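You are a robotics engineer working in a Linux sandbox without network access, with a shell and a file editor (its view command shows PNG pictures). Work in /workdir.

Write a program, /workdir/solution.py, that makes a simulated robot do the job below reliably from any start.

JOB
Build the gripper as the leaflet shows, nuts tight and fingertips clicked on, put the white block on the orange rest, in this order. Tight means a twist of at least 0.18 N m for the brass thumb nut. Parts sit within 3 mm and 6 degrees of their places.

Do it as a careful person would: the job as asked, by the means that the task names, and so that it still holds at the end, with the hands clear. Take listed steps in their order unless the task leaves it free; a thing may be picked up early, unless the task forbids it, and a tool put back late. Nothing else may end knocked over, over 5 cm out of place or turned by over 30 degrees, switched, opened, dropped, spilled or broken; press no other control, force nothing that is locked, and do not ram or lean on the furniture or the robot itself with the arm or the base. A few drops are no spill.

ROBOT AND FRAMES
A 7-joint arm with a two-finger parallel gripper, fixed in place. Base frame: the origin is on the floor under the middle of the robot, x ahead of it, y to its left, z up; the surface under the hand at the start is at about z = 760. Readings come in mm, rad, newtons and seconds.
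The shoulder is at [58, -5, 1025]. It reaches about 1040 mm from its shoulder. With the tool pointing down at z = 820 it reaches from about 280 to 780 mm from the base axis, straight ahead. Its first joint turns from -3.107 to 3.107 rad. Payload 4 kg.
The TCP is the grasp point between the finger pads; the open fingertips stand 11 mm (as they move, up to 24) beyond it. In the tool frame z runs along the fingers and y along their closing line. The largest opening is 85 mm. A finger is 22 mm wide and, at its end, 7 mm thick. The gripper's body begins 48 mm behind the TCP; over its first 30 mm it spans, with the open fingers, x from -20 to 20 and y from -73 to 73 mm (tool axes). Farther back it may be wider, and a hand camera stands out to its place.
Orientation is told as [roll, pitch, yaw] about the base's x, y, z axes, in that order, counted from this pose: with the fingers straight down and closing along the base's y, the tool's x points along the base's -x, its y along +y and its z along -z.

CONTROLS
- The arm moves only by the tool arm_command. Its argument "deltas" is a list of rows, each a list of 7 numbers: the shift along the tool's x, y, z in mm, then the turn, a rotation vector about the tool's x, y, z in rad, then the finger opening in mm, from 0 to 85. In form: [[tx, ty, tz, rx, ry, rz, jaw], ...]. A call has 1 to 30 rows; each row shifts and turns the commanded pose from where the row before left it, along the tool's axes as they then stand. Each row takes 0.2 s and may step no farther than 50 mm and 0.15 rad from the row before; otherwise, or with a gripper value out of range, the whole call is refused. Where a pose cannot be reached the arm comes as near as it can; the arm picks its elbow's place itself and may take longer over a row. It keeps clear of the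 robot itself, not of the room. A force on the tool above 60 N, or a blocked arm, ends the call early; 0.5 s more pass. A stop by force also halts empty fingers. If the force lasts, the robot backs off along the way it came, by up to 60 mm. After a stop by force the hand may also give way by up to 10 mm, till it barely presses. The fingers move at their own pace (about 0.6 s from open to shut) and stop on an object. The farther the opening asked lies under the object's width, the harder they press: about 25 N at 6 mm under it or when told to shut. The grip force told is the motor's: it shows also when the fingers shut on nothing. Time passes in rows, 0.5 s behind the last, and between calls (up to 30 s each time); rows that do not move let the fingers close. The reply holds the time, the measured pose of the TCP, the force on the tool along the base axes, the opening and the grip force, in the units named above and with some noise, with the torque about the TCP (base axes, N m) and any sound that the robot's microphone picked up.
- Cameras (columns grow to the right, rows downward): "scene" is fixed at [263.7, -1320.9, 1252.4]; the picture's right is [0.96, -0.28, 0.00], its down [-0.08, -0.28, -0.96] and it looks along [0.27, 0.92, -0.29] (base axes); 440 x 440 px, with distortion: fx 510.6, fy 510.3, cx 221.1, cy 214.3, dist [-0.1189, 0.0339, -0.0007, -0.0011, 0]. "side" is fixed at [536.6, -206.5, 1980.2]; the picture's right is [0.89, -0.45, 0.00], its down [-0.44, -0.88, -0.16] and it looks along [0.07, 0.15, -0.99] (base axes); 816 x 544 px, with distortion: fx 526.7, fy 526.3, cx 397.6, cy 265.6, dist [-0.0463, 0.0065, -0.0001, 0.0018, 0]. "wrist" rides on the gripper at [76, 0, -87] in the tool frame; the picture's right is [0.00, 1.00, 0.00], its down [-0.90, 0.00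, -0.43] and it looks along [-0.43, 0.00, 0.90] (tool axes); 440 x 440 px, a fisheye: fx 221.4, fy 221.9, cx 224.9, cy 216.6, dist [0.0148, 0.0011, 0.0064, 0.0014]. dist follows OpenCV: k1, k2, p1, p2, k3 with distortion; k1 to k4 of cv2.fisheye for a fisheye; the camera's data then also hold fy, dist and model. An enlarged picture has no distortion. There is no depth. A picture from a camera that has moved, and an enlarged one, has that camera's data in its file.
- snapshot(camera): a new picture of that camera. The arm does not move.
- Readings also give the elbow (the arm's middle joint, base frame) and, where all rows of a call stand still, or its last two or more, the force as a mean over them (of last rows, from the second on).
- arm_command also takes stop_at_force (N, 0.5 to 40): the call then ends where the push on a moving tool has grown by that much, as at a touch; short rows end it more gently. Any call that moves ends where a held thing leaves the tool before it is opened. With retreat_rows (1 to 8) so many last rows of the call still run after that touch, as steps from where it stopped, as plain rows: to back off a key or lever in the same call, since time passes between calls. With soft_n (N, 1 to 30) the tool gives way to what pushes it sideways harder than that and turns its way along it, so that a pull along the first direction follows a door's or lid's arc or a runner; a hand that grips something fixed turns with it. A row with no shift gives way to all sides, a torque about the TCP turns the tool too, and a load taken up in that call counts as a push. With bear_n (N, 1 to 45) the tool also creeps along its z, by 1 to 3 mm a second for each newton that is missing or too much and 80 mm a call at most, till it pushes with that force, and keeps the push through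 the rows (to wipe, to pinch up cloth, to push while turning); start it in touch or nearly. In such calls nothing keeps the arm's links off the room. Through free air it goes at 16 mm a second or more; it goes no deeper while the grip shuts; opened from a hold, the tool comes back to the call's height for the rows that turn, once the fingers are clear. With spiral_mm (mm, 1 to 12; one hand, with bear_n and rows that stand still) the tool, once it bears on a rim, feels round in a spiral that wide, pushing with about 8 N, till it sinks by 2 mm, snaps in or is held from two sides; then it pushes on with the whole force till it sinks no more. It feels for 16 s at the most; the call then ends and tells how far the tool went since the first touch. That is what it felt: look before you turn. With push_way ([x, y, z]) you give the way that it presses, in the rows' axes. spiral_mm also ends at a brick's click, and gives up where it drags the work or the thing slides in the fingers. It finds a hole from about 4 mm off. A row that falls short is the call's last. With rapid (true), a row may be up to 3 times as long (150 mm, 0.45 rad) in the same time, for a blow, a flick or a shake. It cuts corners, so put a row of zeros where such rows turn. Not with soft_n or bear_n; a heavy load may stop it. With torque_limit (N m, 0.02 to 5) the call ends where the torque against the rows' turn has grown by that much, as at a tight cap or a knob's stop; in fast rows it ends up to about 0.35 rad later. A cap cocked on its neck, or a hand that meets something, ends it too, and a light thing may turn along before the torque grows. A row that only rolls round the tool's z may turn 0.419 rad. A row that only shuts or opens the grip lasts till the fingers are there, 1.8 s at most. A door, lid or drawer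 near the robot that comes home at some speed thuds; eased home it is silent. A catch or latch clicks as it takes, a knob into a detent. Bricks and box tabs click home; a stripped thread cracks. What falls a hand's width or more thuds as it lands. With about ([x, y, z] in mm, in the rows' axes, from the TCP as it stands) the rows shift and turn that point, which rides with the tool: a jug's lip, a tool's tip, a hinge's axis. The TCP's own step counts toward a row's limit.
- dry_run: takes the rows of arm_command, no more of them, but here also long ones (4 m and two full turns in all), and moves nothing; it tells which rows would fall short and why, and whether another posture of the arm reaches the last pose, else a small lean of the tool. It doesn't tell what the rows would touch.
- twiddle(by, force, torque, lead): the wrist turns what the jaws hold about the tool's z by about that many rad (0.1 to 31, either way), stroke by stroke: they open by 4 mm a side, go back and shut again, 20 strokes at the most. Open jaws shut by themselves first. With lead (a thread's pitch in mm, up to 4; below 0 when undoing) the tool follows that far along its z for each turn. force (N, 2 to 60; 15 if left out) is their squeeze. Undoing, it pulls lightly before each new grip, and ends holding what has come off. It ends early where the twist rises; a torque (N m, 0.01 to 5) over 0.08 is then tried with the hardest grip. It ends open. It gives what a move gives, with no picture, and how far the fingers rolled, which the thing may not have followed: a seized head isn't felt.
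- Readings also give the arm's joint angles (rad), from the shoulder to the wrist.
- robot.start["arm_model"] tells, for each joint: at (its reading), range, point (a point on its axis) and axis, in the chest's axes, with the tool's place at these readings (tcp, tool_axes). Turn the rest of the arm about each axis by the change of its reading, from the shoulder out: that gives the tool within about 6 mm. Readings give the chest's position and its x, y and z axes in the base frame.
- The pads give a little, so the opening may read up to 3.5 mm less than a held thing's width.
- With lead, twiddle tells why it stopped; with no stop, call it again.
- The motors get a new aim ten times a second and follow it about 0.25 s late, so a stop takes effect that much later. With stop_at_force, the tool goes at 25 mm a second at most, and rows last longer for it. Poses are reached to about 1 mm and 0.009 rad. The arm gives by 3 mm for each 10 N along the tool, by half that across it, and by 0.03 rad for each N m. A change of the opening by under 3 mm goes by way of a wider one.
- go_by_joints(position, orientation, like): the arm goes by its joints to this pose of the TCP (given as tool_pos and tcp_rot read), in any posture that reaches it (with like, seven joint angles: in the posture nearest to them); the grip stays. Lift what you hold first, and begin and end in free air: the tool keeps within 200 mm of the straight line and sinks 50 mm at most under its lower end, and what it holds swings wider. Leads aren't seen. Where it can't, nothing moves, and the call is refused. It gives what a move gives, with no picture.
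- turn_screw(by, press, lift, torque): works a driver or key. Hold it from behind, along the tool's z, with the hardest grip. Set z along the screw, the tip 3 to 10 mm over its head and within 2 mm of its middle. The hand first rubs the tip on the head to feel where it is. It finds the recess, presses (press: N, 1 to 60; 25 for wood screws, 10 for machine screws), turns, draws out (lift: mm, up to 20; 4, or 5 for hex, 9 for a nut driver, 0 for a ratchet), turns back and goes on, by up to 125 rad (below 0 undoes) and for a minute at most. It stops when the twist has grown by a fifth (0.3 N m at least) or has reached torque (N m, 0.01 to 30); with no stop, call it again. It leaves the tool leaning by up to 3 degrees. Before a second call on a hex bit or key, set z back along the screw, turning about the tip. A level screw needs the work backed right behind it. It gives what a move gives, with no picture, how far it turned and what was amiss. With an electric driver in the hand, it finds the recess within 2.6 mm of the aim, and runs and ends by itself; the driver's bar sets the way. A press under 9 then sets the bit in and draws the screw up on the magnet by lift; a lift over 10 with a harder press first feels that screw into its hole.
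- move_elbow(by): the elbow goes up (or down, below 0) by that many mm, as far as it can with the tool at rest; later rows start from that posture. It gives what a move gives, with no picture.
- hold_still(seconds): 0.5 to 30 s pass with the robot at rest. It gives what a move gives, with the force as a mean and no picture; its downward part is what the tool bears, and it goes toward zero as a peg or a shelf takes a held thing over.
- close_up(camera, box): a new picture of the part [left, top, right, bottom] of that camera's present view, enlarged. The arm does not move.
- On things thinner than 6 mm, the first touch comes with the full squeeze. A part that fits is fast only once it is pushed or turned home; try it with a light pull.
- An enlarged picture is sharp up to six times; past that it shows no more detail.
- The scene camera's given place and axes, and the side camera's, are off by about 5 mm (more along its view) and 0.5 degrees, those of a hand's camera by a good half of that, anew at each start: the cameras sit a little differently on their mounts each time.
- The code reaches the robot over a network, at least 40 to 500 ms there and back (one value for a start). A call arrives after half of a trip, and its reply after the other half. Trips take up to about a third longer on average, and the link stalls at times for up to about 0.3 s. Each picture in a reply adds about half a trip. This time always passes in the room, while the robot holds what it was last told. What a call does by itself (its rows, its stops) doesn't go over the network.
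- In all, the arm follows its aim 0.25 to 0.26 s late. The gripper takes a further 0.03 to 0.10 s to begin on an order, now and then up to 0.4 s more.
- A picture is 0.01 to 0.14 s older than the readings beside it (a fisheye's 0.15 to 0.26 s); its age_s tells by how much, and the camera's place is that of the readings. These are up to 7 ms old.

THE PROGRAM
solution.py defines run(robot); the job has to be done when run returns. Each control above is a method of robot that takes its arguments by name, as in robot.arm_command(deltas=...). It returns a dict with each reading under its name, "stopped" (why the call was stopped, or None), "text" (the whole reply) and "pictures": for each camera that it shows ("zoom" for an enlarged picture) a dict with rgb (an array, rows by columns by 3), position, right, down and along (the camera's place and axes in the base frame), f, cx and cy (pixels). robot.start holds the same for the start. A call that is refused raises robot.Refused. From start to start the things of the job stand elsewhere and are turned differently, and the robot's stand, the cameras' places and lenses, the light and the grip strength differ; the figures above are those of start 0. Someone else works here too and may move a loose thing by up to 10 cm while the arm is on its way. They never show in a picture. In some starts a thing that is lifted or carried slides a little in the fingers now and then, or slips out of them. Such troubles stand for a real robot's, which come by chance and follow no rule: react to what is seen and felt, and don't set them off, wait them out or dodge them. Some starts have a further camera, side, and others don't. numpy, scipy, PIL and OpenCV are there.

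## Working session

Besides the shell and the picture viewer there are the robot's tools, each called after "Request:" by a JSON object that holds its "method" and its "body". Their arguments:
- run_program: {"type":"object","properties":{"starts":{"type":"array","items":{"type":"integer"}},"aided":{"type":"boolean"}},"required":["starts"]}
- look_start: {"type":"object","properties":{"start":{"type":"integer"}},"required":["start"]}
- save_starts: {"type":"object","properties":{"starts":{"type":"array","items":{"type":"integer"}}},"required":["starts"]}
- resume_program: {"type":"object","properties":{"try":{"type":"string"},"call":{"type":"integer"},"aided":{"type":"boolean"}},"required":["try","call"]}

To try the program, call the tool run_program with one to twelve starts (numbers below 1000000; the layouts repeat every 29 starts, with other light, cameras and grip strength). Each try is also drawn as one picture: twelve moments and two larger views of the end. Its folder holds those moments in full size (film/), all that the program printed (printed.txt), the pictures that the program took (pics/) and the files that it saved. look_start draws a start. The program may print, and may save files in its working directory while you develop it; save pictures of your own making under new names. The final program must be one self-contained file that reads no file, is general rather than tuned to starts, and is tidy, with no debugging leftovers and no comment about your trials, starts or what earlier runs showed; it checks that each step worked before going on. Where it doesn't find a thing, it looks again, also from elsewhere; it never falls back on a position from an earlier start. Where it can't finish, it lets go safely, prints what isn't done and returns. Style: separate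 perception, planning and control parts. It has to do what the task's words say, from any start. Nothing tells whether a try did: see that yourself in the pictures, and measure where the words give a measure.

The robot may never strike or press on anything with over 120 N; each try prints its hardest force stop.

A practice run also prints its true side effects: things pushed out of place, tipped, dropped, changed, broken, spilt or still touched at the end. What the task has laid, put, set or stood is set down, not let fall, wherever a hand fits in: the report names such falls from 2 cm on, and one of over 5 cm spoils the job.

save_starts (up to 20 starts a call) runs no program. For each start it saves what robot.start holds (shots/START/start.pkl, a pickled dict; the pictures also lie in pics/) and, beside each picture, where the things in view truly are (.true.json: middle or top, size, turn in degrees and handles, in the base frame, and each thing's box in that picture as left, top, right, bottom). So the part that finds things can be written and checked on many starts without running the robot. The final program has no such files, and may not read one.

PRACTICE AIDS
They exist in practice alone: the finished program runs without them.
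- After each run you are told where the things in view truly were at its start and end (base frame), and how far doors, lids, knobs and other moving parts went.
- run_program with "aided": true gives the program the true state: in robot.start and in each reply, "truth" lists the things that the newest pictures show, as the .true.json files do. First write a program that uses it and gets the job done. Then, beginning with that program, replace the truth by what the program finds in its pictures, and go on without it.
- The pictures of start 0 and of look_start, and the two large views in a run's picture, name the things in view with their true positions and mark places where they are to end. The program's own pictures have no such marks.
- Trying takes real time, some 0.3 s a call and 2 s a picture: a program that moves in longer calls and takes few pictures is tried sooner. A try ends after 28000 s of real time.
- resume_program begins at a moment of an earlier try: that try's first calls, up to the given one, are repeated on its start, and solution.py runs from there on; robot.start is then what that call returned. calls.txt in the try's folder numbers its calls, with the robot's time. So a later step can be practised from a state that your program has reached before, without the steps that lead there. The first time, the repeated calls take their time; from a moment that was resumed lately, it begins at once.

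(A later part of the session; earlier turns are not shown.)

Request:
{"method": "run_program", "body": {"starts": [6,12,15,17,24,1,2,3,7,8,10,11], "aided": true}}

```text
start 6: the program ran to its end; ended at 239 s after 151 calls; force stops 0; side effects: none; picture: runs/015_start6/film.png
truly, at the start (base frame, mm): gripper jig middle [515.0, 140.0, 802.0], turned -90.0 degrees; gripper servo middle [635.0, 533.0, 770.0], turned 98.0 degrees; gear arm middle [600.0, 390.0, 777.0], turned 135.0 degrees; finger link middle [369.0, 553.0, 779.0], turned -25.0 degrees; gripper finger middle [362.0, -56.0, 774.0], turned 110.0 degrees; nylon spacer middle [572.0, -353.0, 770.0], turned 65.0 degrees; gear arm middle [487.0, 513.0, 780.0], turned 95.0 degrees; finger link middle [404.0, 288.0, 770.0], turned -113.0 degrees; gripper finger middle [489.0, -326.0, 768.0], turned 168.0 degrees; nylon spacer middle [456.0, -156.0, 780.0], turned -162.0 degrees; gear cover middle [428.0, -232.0, 774.0], turned 90.0 degrees; fingertip middle [507.0, -230.0, 778.0], turned 83.0 degrees; brass thumb nut middle [490.0, 385.0, 777.0], turned 44.0 degrees; fingertip middle [389.0, 40.0, 769.0], turned -120.0 degrees; brass thumb nut middle [592.0, 604.0, 767.0], turned 63.0 degrees; white block middle [752.0, 274.0, 883.0]
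truly, at the end (base frame, mm): gripper jig middle [515.0, 140.0, 802.0], turned -90.0 degrees; gripper servo middle [635.0, 533.0, 770.0], turned 98.0 degrees; gear arm middle [600.0, 390.0, 777.0], turned 135.0 degrees; finger link middle [369.0, 553.0, 779.0], turned -25.0 degrees; gripper finger middle [362.0, -56.0, 774.0], turned 110.0 degrees; nylon spacer middle [572.0, -353.0, 770.0], turned 65.0 degrees; gear arm middle [487.0, 513.0, 780.0], turned 95.0 degrees; finger link middle [404.0, 288.0, 770.0], turned -113.0 degrees; gripper finger middle [489.0, -326.0, 768.0], turned 168.0 degrees; nylon spacer middle [456.0, -156.0, 780.0], turned -162.0 degrees; gear cover middle [428.0, -232.0, 774.0], turned 90.0 degrees; fingertip middle [507.0, -230.0, 778.0], turned 83.0 degrees; brass thumb nut middle [490.0, 385.0, 777.0], turned 44.0 degrees; fingertip middle [389.0, 40.0, 769.0], turned -120.0 degrees; brass thumb nut middle [592.0, 604.0, 767.0], turned 63.0 degrees; white block middle [752.0, 274.0, 883.0]

start 12: the program ran to its end; ended at 216 s after 151 calls; force stops 0; side effects: none; picture: runs/015_start12/film.png
truly, at the start (base frame, mm): gripper jig middle [413.0, 74.0, 802.0], turned -88.0 degrees; gripper servo middle [338.0, 387.0, 793.0], turned -108.0 degrees; gear arm middle [277.0, 135.0, 770.0], turned 51.0 degrees; finger link middle [249.0, 402.0, 770.0], turned -85.0 degrees; gripper finger middle [441.0, -175.0, 778.0], turned -83.0 degrees; nylon spacer middle [438.0, -299.0, 780.0], turned -29.0 degrees; gear arm middle [351.0, 608.0, 776.0], turned -158.0 degrees; finger link middle [400.0, 461.0, 780.0], turned -12.0 degrees; gripper finger middle [367.0, -185.0, 778.0], turned -83.0 degrees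; nylon spacer middle [461.0, -428.0, 770.0], turned 159.0 degrees; gear cover middle [302.0, -359.0, 774.0], turned 155.0 degrees; fingertip middle [300.0, 49.0, 769.0], turned -157.0 degrees; brass thumb nut middle [487.0, 391.0, 773.0], turned 79.0 degrees; fingertip middle [282.0, -150.0, 778.0], turned -21.0 degrees; brass thumb nut middle [461.0, 495.0, 777.0], turned -49.0 degrees; white block middle [682.0, 220.0, 883.0]
truly, at the end (base frame, mm): gripper jig middle [413.0, 74.0, 802.0], turned -88.0 degrees; gripper servo middle [338.0, 387.0, 793.0], turned -108.0 degrees; gear arm middle [277.0, 135.0, 770.0], turned 51.0 degrees; finger link middle [249.0, 402.0, 770.0], turned -85.0 degrees; gripper finger middle [441.0, -175.0, 778.0], turned -83.0 degrees; nylon spacer middle [438.0, -299.0, 780.0], turned -29.0 degrees; gear arm middle [351.0, 608.0, 776.0], turned -158.0 degrees; finger link middle [400.0, 461.0, 780.0], turned -12.0 degrees; gripper finger middle [367.0, -185.0, 778.0], turned -83.0 degrees; nylon spacer middle [461.0, -428.0, 770.0], turned 159.0 degrees; gear cover middle [302.0, -359.0, 774.0], turned 155.0 degrees; fingertip middle [300.0, 49.0, 769.0], turned -157.0 degrees; brass thumb nut middle [487.0, 391.0, 773.0], turned 79.0 degrees; fingertip middle [282.0, -150.0, 778.0], turned -21.0 degrees; brass thumb nut middle [461.0, 495.0, 777.0], turned -49.0 degrees; white block middle [682.0, 220.0, 883.0]

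start 15: the program ran to its end; ended at 227 s after 152 calls; force stops 0; side effects: none; picture: runs/015_start15/film.png
truly, at the start (base frame, mm): gripper jig middle [415.0, 90.0, 802.0], turned -90.0 degrees; gripper servo middle [517.0, 468.0, 770.0], turned 109.0 degrees; gear arm middle [502.0, 547.0, 770.0], turned -78.0 degrees; finger link middle [268.0, 542.0, 770.0], turned -120.0 degrees; gripper finger middle [427.0, -169.0, 778.0], turned -86.0 degrees; nylon spacer middle [361.0, -93.0, 770.0], turned -155.0 degrees; gear arm middle [279.0, 234.0, 776.0], turned -107.0 degrees; finger link middle [376.0, 535.0, 780.0], turned 92.0 degrees; gripper finger middle [241.0, -65.0, 768.0], turned -50.0 degrees; nylon spacer middle [262.0, -389.0, 770.0], turned 66.0 degrees; gear cover middle [328.0, -245.0, 774.0], turned 24.0 degrees; fingertip middle [481.0, -252.0, 773.0], turned -86.0 degrees; brass thumb nut middle [415.0, 305.0, 777.0], turned -102.0 degrees; fingertip middle [268.0, 90.0, 769.0], turned -5.0 degrees; brass thumb nut middle [263.0, 462.0, 769.0], turned 146.0 degrees; white block middle [699.0, 216.0, 883.0]
truly, at the end (base frame, mm): gripper jig middle [415.0, 90.0, 802.0], turned -90.0 degrees; gripper servo middle [517.0, 468.0, 770.0], turned 109.0 degrees; gear arm middle [502.0, 547.0, 770.0], turned -78.0 degrees; finger link middle [268.0, 542.0, 770.0], turned -120.0 degrees; gripper finger middle [427.0, -169.0, 778.0], turned -86.0 degrees; nylon spacer middle [361.0, -93.0, 770.0], turned -155.0 degrees; gear arm middle [279.0, 234.0, 776.0], turned -107.0 degrees; finger link middle [376.0, 535.0, 780.0], turned 92.0 degrees; gripper finger middle [241.0, -65.0, 768.0], turned -50.0 degrees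; nylon spacer middle [262.0, -389.0, 770.0], turned 66.0 degrees; gear cover middle [328.0, -245.0, 774.0], turned 24.0 degrees; fingertip middle [481.0, -252.0, 773.0], turned -86.0 degrees; brass thumb nut middle [415.0, 305.0, 777.0], turned -102.0 degrees; fingertip middle [268.0, 90.0, 769.0], turned -5.0 degrees; brass thumb nut middle [263.0, 462.0, 769.0], turned 146.0 degrees; white block middle [699.0, 216.0, 883.0]

start 17: the program ran to its end; ended at 219 s after 150 calls; force stops 0; side effects: none; picture: runs/015_start17/film.png
truly, at the start (base frame, mm): gripper jig middle [522.0, 45.0, 802.0], turned -92.0 degrees; gripper servo middle [470.0, 285.0, 793.0], turned 54.0 degrees; gear arm middle [374.0, 307.0, 781.0], turned -21.0 degrees; finger link middle [439.0, 469.0, 780.0], turned 113.0 degrees; gripper finger middle [341.0, -290.0, 768.0], turned 103.0 degrees; nylon spacer middle [604.0, -428.0, 770.0], turned -83.0 degrees; gear arm middle [599.0, 459.0, 770.0], turned 102.0 degrees; finger link middle [508.0, 529.0, 770.0], turned -39.0 degrees; gripper finger middle [362.0, 18.0, 768.0], turned -118.0 degrees; nylon spacer middle [503.0, -115.0, 768.0], turned 5.0 degrees; gear cover middle [414.0, -425.0, 772.0], turned 1.0 degrees; fingertip middle [506.0, -435.0, 771.0], turned 167.0 degrees; brass thumb nut middle [409.0, 183.0, 767.0], turned 99.0 degrees; fingertip middle [492.0, -187.0, 778.0], turned 96.0 degrees; brass thumb nut middle [404.0, 113.0, 767.0], turned 157.0 degrees; white block middle [723.0, 168.0, 883.0]
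truly, at the end (base frame, mm): gripper jig middle [522.0, 45.0, 802.0], turned -92.0 degrees; gripper servo middle [470.0, 285.0, 793.0], turned 54.0 degrees; gear arm middle [374.0, 307.0, 781.0], turned -21.0 degrees; finger link middle [439.0, 469.0, 780.0], turned 113.0 degrees; gripper finger middle [341.0, -290.0, 768.0], turned 103.0 degrees; nylon spacer middle [604.0, -428.0, 770.0], turned -83.0 degrees; gear arm middle [599.0, 459.0, 770.0], turned 102.0 degrees; finger link middle [508.0, 529.0, 770.0], turned -39.0 degrees; gripper finger middle [362.0, 18.0, 768.0], turned -118.0 degrees; nylon spacer middle [503.0, -115.0, 768.0], turned 5.0 degrees; gear cover middle [414.0, -425.0, 772.0], turned 1.0 degrees; fingertip middle [506.0, -435.0, 771.0], turned 167.0 degrees; brass thumb nut middle [409.0, 183.0, 767.0], turned 99.0 degrees; fingertip middle [492.0, -187.0, 778.0], turned 96.0 degrees; brass thumb nut middle [404.0, 113.0, 767.0], turned 157.0 degrees; white block middle [723.0, 168.0, 883.0]

start 24: the program ran to its end; ended at 213 s after 150 calls; force stops 0; side effects: none; picture: runs/015_start24/film.png
truly, at the start (base frame, mm): gripper jig middle [518.0, 78.0, 802.0], turned -95.0 degrees; gripper servo middle [535.0, 283.0, 793.0], turned -101.0 degrees; gear arm middle [600.0, 314.0, 770.0], turned -102.0 degrees; finger link middle [367.0, 259.0, 770.0], turned -18.0 degrees; gripper finger middle [598.0, -356.0, 778.0], turned -99.0 degrees; nylon spacer middle [351.0, -292.0, 770.0], turned 170.0 degrees; gear arm middle [403.0, 579.0, 770.0], turned -158.0 degrees; finger link middle [385.0, 467.0, 780.0], turned 41.0 degrees; gripper finger middle [481.0, -165.0, 778.0], turned -89.0 degrees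; nylon spacer middle [532.0, -388.0, 768.0], turned -9.0 degrees; gear cover middle [437.0, -287.0, 774.0], turned 91.0 degrees; fingertip middle [518.0, -281.0, 778.0], turned 101.0 degrees; brass thumb nut middle [390.0, 182.0, 767.0], turned 73.0 degrees; fingertip middle [583.0, -253.0, 778.0], turned 160.0 degrees; brass thumb nut middle [534.0, 402.0, 777.0], turned -117.0 degrees; white block middle [747.0, 209.0, 883.0]
truly, at the end (base frame, mm): gripper jig middle [518.0, 78.0, 802.0], turned -95.0 degrees; gripper servo middle [535.0, 283.0, 793.0], turned -101.0 degrees; gear arm middle [600.0, 314.0, 770.0], turned -102.0 degrees; finger link middle [367.0, 259.0, 770.0], turned -18.0 degrees; gripper finger middle [598.0, -356.0, 778.0], turned -99.0 degrees; nylon spacer middle [351.0, -292.0, 770.0], turned 170.0 degrees; gear arm middle [403.0, 579.0, 770.0], turned -158.0 degrees; finger link middle [385.0, 467.0, 780.0], turned 41.0 degrees; gripper finger middle [481.0, -165.0, 778.0], turned -89.0 degrees; nylon spacer middle [532.0, -388.0, 768.0], turned -9.0 degrees; gear cover middle [437.0, -287.0, 774.0], turned 91.0 degrees; fingertip middle [518.0, -281.0, 778.0], turned 101.0 degrees; brass thumb nut middle [390.0, 182.0, 767.0], turned 73.0 degrees; fingertip middle [583.0, -253.0, 778.0], turned 160.0 degrees; brass thumb nut middle [534.0, 402.0, 777.0], turned -117.0 degrees; white block middle [747.0, 209.0, 883.0]

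start 1: the program ran to its end; ended at 225 s after 151 calls; force stops 0; side effects: none; picture: runs/015_start1/film.png
truly, at the start (base frame, mm): gripper jig middle [465.0, 40.0, 802.0], turned -90.0 degrees; gripper servo middle [380.0, 522.0, 783.0], turned 126.0 degrees; gear arm middle [498.0, 242.0, 780.0], turned 74.0 degrees; finger link middle [316.0, 506.0, 770.0], turned 53.0 degrees; gripper finger middle [506.0, -227.0, 778.0], turned -88.0 degrees; nylon spacer middle [406.0, -242.0, 780.0], turned 20.0 degrees; gear arm middle [353.0, 318.0, 780.0], turned 36.0 degrees; finger link middle [397.0, 415.0, 780.0], turned 138.0 degrees; gripper finger middle [363.0, -327.0, 778.0], turned -8.0 degrees; nylon spacer middle [303.0, -406.0, 770.0], turned 75.0 degrees; gear cover middle [435.0, -434.0, 773.0], turned 86.0 degrees; fingertip middle [529.0, -404.0, 778.0], turned 82.0 degrees; brass thumb nut middle [348.0, 26.0, 767.0], turned 10.0 degrees; fingertip middle [455.0, -202.0, 778.0], turned 87.0 degrees; brass thumb nut middle [459.0, 511.0, 767.0], turned 179.0 degrees; white block middle [695.0, 179.0, 883.0]
truly, at the end (base frame, mm): gripper jig middle [465.0, 40.0, 802.0], turned -90.0 degrees; gripper servo middle [380.0, 522.0, 783.0], turned 126.0 degrees; gear arm middle [498.0, 242.0, 780.0], turned 74.0 degrees; finger link middle [316.0, 506.0, 770.0], turned 53.0 degrees; gripper finger middle [506.0, -227.0, 778.0], turned -88.0 degrees; nylon spacer middle [406.0, -242.0, 780.0], turned 20.0 degrees; gear arm middle [353.0, 318.0, 780.0], turned 36.0 degrees; finger link middle [397.0, 415.0, 780.0], turned 138.0 degrees; gripper finger middle [363.0, -327.0, 778.0], turned -8.0 degrees; nylon spacer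 middle [303.0, -406.0, 770.0], turned 75.0 degrees; gear cover middle [435.0, -434.0, 773.0], turned 86.0 degrees; fingertip middle [529.0, -404.0, 778.0], turned 82.0 degrees; brass thumb nut middle [348.0, 26.0, 767.0], turned 10.0 degrees; fingertip middle [455.0, -202.0, 778.0], turned 87.0 degrees; brass thumb nut middle [459.0, 511.0, 767.0], turned 179.0 degrees; white block middle [695.0, 179.0, 883.0]

start 2: the program ran to its end; ended at 196 s after 152 calls; force stops 0; side effects: none; picture: runs/015_start2/film.png
truly, at the start (base frame, mm): gripper jig middle [394.0, 45.0, 802.0], turned -106.0 degrees; gripper servo middle [500.0, 363.0, 793.0], turned 174.0 degrees; gear arm middle [449.0, 526.0, 770.0], turned 21.0 degrees; finger link middle [547.0, 495.0, 770.0], turned 117.0 degrees; gripper finger middle [497.0, -211.0, 778.0], turned -90.0 degrees; nylon spacer middle [397.0, -463.0, 770.0], turned -53.0 degrees; gear arm middle [537.0, 286.0, 780.0], turned -40.0 degrees; finger link middle [436.0, 306.0, 780.0], turned 51.0 degrees; gripper finger middle [423.0, -211.0, 778.0], turned -90.0 degrees; nylon spacer middle [445.0, -432.0, 770.0], turned 67.0 degrees; gear cover middle [378.0, -332.0, 774.0], turned 90.0 degrees; fingertip middle [525.0, -398.0, 778.0], turned 137.0 degrees; brass thumb nut middle [545.0, 407.0, 771.0], turned 111.0 degrees; fingertip middle [540.0, -97.0, 769.0], turned 86.0 degrees; brass thumb nut middle [315.0, 269.0, 771.0], turned 48.0 degrees; white block middle [708.0, 186.0, 883.0]
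truly, at the end (base frame, mm): gripper jig middle [394.0, 45.0, 802.0], turned -106.0 degrees; gripper servo middle [500.0, 363.0, 793.0], turned 174.0 degrees; gear arm middle [449.0, 526.0, 770.0], turned 21.0 degrees; finger link middle [547.0, 495.0, 770.0], turned 117.0 degrees; gripper finger middle [497.0, -211.0, 778.0], turned -90.0 degrees; nylon spacer middle [397.0, -463.0, 770.0], turned -53.0 degrees; gear arm middle [537.0, 286.0, 780.0], turned -40.0 degrees; finger link middle [436.0, 306.0, 780.0], turned 51.0 degrees; gripper finger middle [423.0, -211.0, 778.0], turned -90.0 degrees; nylon spacer middle [445.0, -432.0, 770.0], turned 67.0 degrees; gear cover middle [378.0, -332.0, 774.0], turned 90.0 degrees; fingertip middle [525.0, -398.0, 778.0], turned 137.0 degrees; brass thumb nut middle [545.0, 407.0, 771.0], turned 111.0 degrees; fingertip middle [540.0, -97.0, 769.0], turned 86.0 degrees; brass thumb nut middle [315.0, 269.0, 771.0], turned 48.0 degrees; white block middle [708.0, 186.0, 883.0]

start 3: the program ran to its end; ended at 241 s after 151 calls; force stops 0; side effects: none; picture: runs/015_start3/film.png
truly, at the start (base frame, mm): gripper jig middle [425.0, 147.0, 802.0], turned -88.0 degrees; gripper servo middle [343.0, 630.0, 783.0], turned 65.0 degrees; gear arm middle [451.0, 397.0, 780.0], turned -51.0 degrees; finger link middle [486.0, 611.0, 770.0], turned 158.0 degrees; gripper finger middle [473.0, -202.0, 778.0], turned 101.0 degrees; nylon spacer middle [500.0, -318.0, 770.0], turned -30.0 degrees; gear arm middle [294.0, 332.0, 780.0], turned 91.0 degrees; finger link middle [402.0, 327.0, 780.0], turned -167.0 degrees; gripper finger middle [364.0, -55.0, 778.0], turned -177.0 degrees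; nylon spacer middle [355.0, -343.0, 770.0], turned 20.0 degrees; gear cover middle [318.0, -205.0, 774.0], turned -66.0 degrees; fingertip middle [396.0, -341.0, 769.0], turned 143.0 degrees; brass thumb nut middle [290.0, 603.0, 769.0], turned -31.0 degrees; fingertip middle [306.0, 139.0, 769.0], turned 119.0 degrees; brass thumb nut middle [291.0, 515.0, 777.0], turned 72.0 degrees; white block middle [653.0, 282.0, 883.0]
truly, at the end (base frame, mm): gripper jig middle [425.0, 147.0, 802.0], turned -88.0 degrees; gripper servo middle [343.0, 630.0, 783.0], turned 65.0 degrees; gear arm middle [451.0, 397.0, 780.0], turned -51.0 degrees; finger link middle [486.0, 611.0, 770.0], turned 158.0 degrees; gripper finger middle [473.0, -202.0, 778.0], turned 101.0 degrees; nylon spacer middle [585.0, -322.0, 770.0], turned -11.0 degrees; gear arm middle [294.0, 332.0, 780.0], turned 91.0 degrees; finger link middle [402.0, 327.0, 780.0], turned -167.0 degrees; gripper finger middle [364.0, -55.0, 778.0], turned -177.0 degrees; nylon spacer middle [355.0, -343.0, 770.0], turned 20.0 degrees; gear cover middle [318.0, -205.0, 774.0], turned -66.0 degrees; fingertip middle [396.0, -341.0, 769.0], turned 143.0 degrees; brass thumb nut middle [290.0, 603.0, 769.0], turned -31.0 degrees; fingertip middle [306.0, 139.0, 769.0], turned 119.0 degrees; brass thumb nut middle [291.0, 515.0, 777.0], turned 72.0 degrees; white block middle [653.0, 282.0, 883.0]

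start 7: the program ran to its end; ended at 248 s after 150 calls; force stops 0; side effects: none; picture: runs/015_start7/film.png
truly, at the start (base frame, mm): gripper jig middle [416.0, 140.0, 802.0], turned -90.0 degrees; gripper servo middle [379.0, 524.0, 793.0], turned -14.0 degrees; gear arm middle [508.0, 602.0, 776.0], turned 15.0 degrees; finger link middle [253.0, 349.0, 770.0], turned 67.0 degrees; gripper finger middle [454.0, -104.0, 778.0], turned -94.0 degrees; nylon spacer middle [305.0, -140.0, 780.0], turned 12.0 degrees; gear arm middle [361.0, 409.0, 780.0], turned -93.0 degrees; finger link middle [289.0, 541.0, 780.0], turned 111.0 degrees; gripper finger middle [500.0, -243.0, 776.0], turned -165.0 degrees; nylon spacer middle [403.0, -141.0, 780.0], turned 110.0 degrees; gear cover middle [343.0, -399.0, 764.0], turned -22.0 degrees; fingertip middle [310.0, 122.0, 769.0], turned -166.0 degrees; brass thumb nut middle [493.0, 360.0, 772.0], turned -5.0 degrees; fingertip middle [313.0, -192.0, 778.0], turned 35.0 degrees; brass thumb nut middle [495.0, 542.0, 770.0], turned -79.0 degrees; white block middle [672.0, 285.0, 883.0]
truly, at the end (base frame, mm): gripper jig middle [416.0, 140.0, 802.0], turned -90.0 degrees; gripper servo middle [379.0, 524.0, 793.0], turned -14.0 degrees; gear arm middle [508.0, 602.0, 776.0], turned 15.0 degrees; finger link middle [253.0, 349.0, 770.0], turned 67.0 degrees; gripper finger middle [454.0, -104.0, 778.0], turned -94.0 degrees; nylon spacer middle [305.0, -140.0, 780.0], turned 12.0 degrees; gear arm middle [361.0, 409.0, 780.0], turned -93.0 degrees; finger link middle [289.0, 541.0, 780.0], turned 111.0 degrees; gripper finger middle [500.0, -243.0, 776.0], turned -165.0 degrees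; nylon spacer middle [403.0, -141.0, 780.0], turned 110.0 degrees; gear cover middle [343.0, -399.0, 764.0], turned -22.0 degrees; fingertip middle [310.0, 122.0, 769.0], turned -166.0 degrees; brass thumb nut middle [493.0, 360.0, 772.0], turned -5.0 degrees; fingertip middle [313.0, -192.0, 778.0], turned 35.0 degrees; brass thumb nut middle [495.0, 542.0, 770.0], turned -79.0 degrees; white block middle [672.0, 285.0, 883.0]

start 8: the program ran to its end; ended at 202 s after 150 calls; force stops 0; side effects: none; picture: runs/015_start8/film.png
truly, at the start (base frame, mm): gripper jig middle [556.0, 81.0, 802.0], turned -96.0 degrees; gripper servo middle [431.0, 378.0, 793.0], turned 158.0 degrees; gear arm middle [627.0, 414.0, 780.0], turned 55.0 degrees; finger link middle [522.0, 504.0, 780.0], turned 106.0 degrees; gripper finger middle [556.0, -150.0, 778.0], turned 15.0 degrees; nylon spacer middle [501.0, -209.0, 780.0], turned 156.0 degrees; gear arm middle [434.0, 432.0, 780.0], turned 177.0 degrees; finger link middle [474.0, 568.0, 770.0], turned 1.0 degrees; gripper finger middle [483.0, -381.0, 774.0], turned 3.0 degrees; nylon spacer middle [459.0, -313.0, 780.0], turned -111.0 degrees; gear cover middle [632.0, -403.0, 770.0], turned 71.0 degrees; fingertip middle [578.0, -252.0, 778.0], turned 139.0 degrees; brass thumb nut middle [596.0, 511.0, 777.0], turned -53.0 degrees; fingertip middle [427.0, 229.0, 769.0], turned 49.0 degrees; brass thumb nut middle [653.0, 264.0, 767.0], turned 23.0 degrees; white block middle [783.0, 246.0, 883.0]
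truly, at the end (base frame, mm): gripper jig middle [556.0, 81.0, 802.0], turned -96.0 degrees; gripper servo middle [431.0, 378.0, 793.0], turned 158.0 degrees; gear arm middle [627.0, 414.0, 780.0], turned 55.0 degrees; finger link middle [522.0, 504.0, 780.0], turned 106.0 degrees; gripper finger middle [556.0, -150.0, 778.0], turned 15.0 degrees; nylon spacer middle [501.0, -209.0, 780.0], turned 156.0 degrees; gear arm middle [434.0, 432.0, 780.0], turned 177.0 degrees; finger link middle [474.0, 568.0, 770.0], turned 1.0 degrees; gripper finger middle [483.0, -381.0, 774.0], turned 3.0 degrees; nylon spacer middle [459.0, -313.0, 780.0], turned -111.0 degrees; gear cover middle [632.0, -403.0, 770.0], turned 71.0 degrees; fingertip middle [578.0, -252.0, 778.0], turned 139.0 degrees; brass thumb nut middle [596.0, 511.0, 777.0], turned -53.0 degrees; fingertip middle [427.0, 229.0, 769.0], turned 49.0 degrees; brass thumb nut middle [653.0, 264.0, 767.0], turned 23.0 degrees; white block middle [783.0, 246.0, 883.0]

start 10: the program ran to its end; ended at 240 s after 150 calls; force stops 0; side effects: none; picture: runs/015_start10/film.png
truly, at the start (base frame, mm): gripper jig middle [461.0, 34.0, 802.0], turned -93.0 degrees; gripper servo middle [486.0, 387.0, 793.0], turned -150.0 degrees; gear arm middle [392.0, 519.0, 770.0], turned -18.0 degrees; finger link middle [522.0, 445.0, 780.0], turned -4.0 degrees; gripper finger middle [521.0, -210.0, 778.0], turned 111.0 degrees; nylon spacer middle [471.0, -450.0, 770.0], turned -153.0 degrees; gear arm middle [373.0, 340.0, 780.0], turned 126.0 degrees; finger link middle [516.0, 489.0, 780.0], turned 176.0 degrees; gripper finger middle [381.0, -311.0, 778.0], turned 5.0 degrees; nylon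 spacer middle [550.0, -437.0, 770.0], turned 31.0 degrees; gear cover middle [385.0, -416.0, 773.0], turned -173.0 degrees; fingertip middle [322.0, -105.0, 769.0], turned 95.0 degrees; brass thumb nut middle [550.0, 238.0, 767.0], turned -108.0 degrees; fingertip middle [308.0, -189.0, 769.0], turned -105.0 degrees; brass thumb nut middle [507.0, 283.0, 777.0], turned -84.0 degrees; white block middle [695.0, 177.0, 883.0]
truly, at the end (base frame, mm): gripper jig middle [461.0, 34.0, 802.0], turned -93.0 degrees; gripper servo middle [486.0, 387.0, 793.0], turned -150.0 degrees; gear arm middle [392.0, 519.0, 770.0], turned -18.0 degrees; finger link middle [522.0, 445.0, 780.0], turned -4.0 degrees; gripper finger middle [521.0, -210.0, 778.0], turned 111.0 degrees; nylon spacer middle [471.0, -450.0, 770.0], turned -153.0 degrees; gear arm middle [373.0, 340.0, 780.0], turned 126.0 degrees; finger link middle [516.0, 489.0, 780.0], turned 176.0 degrees; gripper finger middle [381.0, -311.0, 778.0], turned 5.0 degrees; nylon spacer middle [550.0, -437.0, 770.0], turned 31.0 degrees; gear cover middle [385.0, -416.0, 773.0], turned -173.0 degrees; fingertip middle [322.0, -105.0, 769.0], turned 95.0 degrees; brass thumb nut middle [550.0, 238.0, 767.0], turned -108.0 degrees; fingertip middle [308.0, -189.0, 769.0], turned -105.0 degrees; brass thumb nut middle [507.0, 283.0, 777.0], turned -84.0 degrees; white block middle [695.0, 177.0, 883.0]

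start 11: the program ran to its end; ended at 200 s after 151 calls; force stops 0; side effects: none; picture: runs/015_start11/film.png
truly, at the start (base frame, mm): gripper jig middle [565.0, 40.0, 802.0], turned -90.0 degrees; gripper servo middle [582.0, 209.0, 783.0], turned 1.0 degrees; gear arm middle [395.0, 319.0, 770.0], turned 95.0 degrees; finger link middle [429.0, 401.0, 780.0], turned -173.0 degrees; gripper finger middle [569.0, -309.0, 778.0], turned 36.0 degrees; nylon spacer middle [659.0, -216.0, 768.0], turned 92.0 degrees; gear arm middle [574.0, 310.0, 780.0], turned -11.0 degrees; finger link middle [437.0, 513.0, 770.0], turned -6.0 degrees; gripper finger middle [421.0, -79.0, 768.0], turned 48.0 degrees; nylon spacer middle [641.0, -153.0, 770.0], turned 8.0 degrees; gear cover middle [440.0, -352.0, 774.0], turned 179.0 degrees; fingertip middle [457.0, -186.0, 778.0], turned -177.0 degrees; brass thumb nut middle [647.0, 441.0, 769.0], turned 147.0 degrees; fingertip middle [400.0, -191.0, 769.0], turned -177.0 degrees; brass thumb nut middle [646.0, 352.0, 769.0], turned -103.0 degrees; white block middle [771.0, 176.0, 883.0]
truly, at the end (base frame, mm): gripper jig middle [565.0, 40.0, 802.0], turned -90.0 degrees; gripper servo middle [582.0, 209.0, 783.0], turned 1.0 degrees; gear arm middle [395.0, 319.0, 770.0], turned 95.0 degrees; finger link middle [429.0, 401.0, 780.0], turned -173.0 degrees; gripper finger middle [569.0, -309.0, 778.0], turned 36.0 degrees; nylon spacer middle [659.0, -216.0, 768.0], turned 92.0 degrees; gear arm middle [574.0, 310.0, 780.0], turned -11.0 degrees; finger link middle [437.0, 513.0, 770.0], turned -6.0 degrees; gripper finger middle [421.0, -79.0, 768.0], turned 48.0 degrees; nylon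 spacer middle [641.0, -153.0, 770.0], turned 8.0 degrees; gear cover middle [440.0, -352.0, 774.0], turned 179.0 degrees; fingertip middle [457.0, -186.0, 778.0], turned -177.0 degrees; brass thumb nut middle [647.0, 441.0, 769.0], turned 147.0 degrees; fingertip middle [400.0, -191.0, 769.0], turned -177.0 degrees; brass thumb nut middle [646.0, 352.0, 769.0], turned -103.0 degrees; white block middle [771.0, 176.0, 883.0]
```

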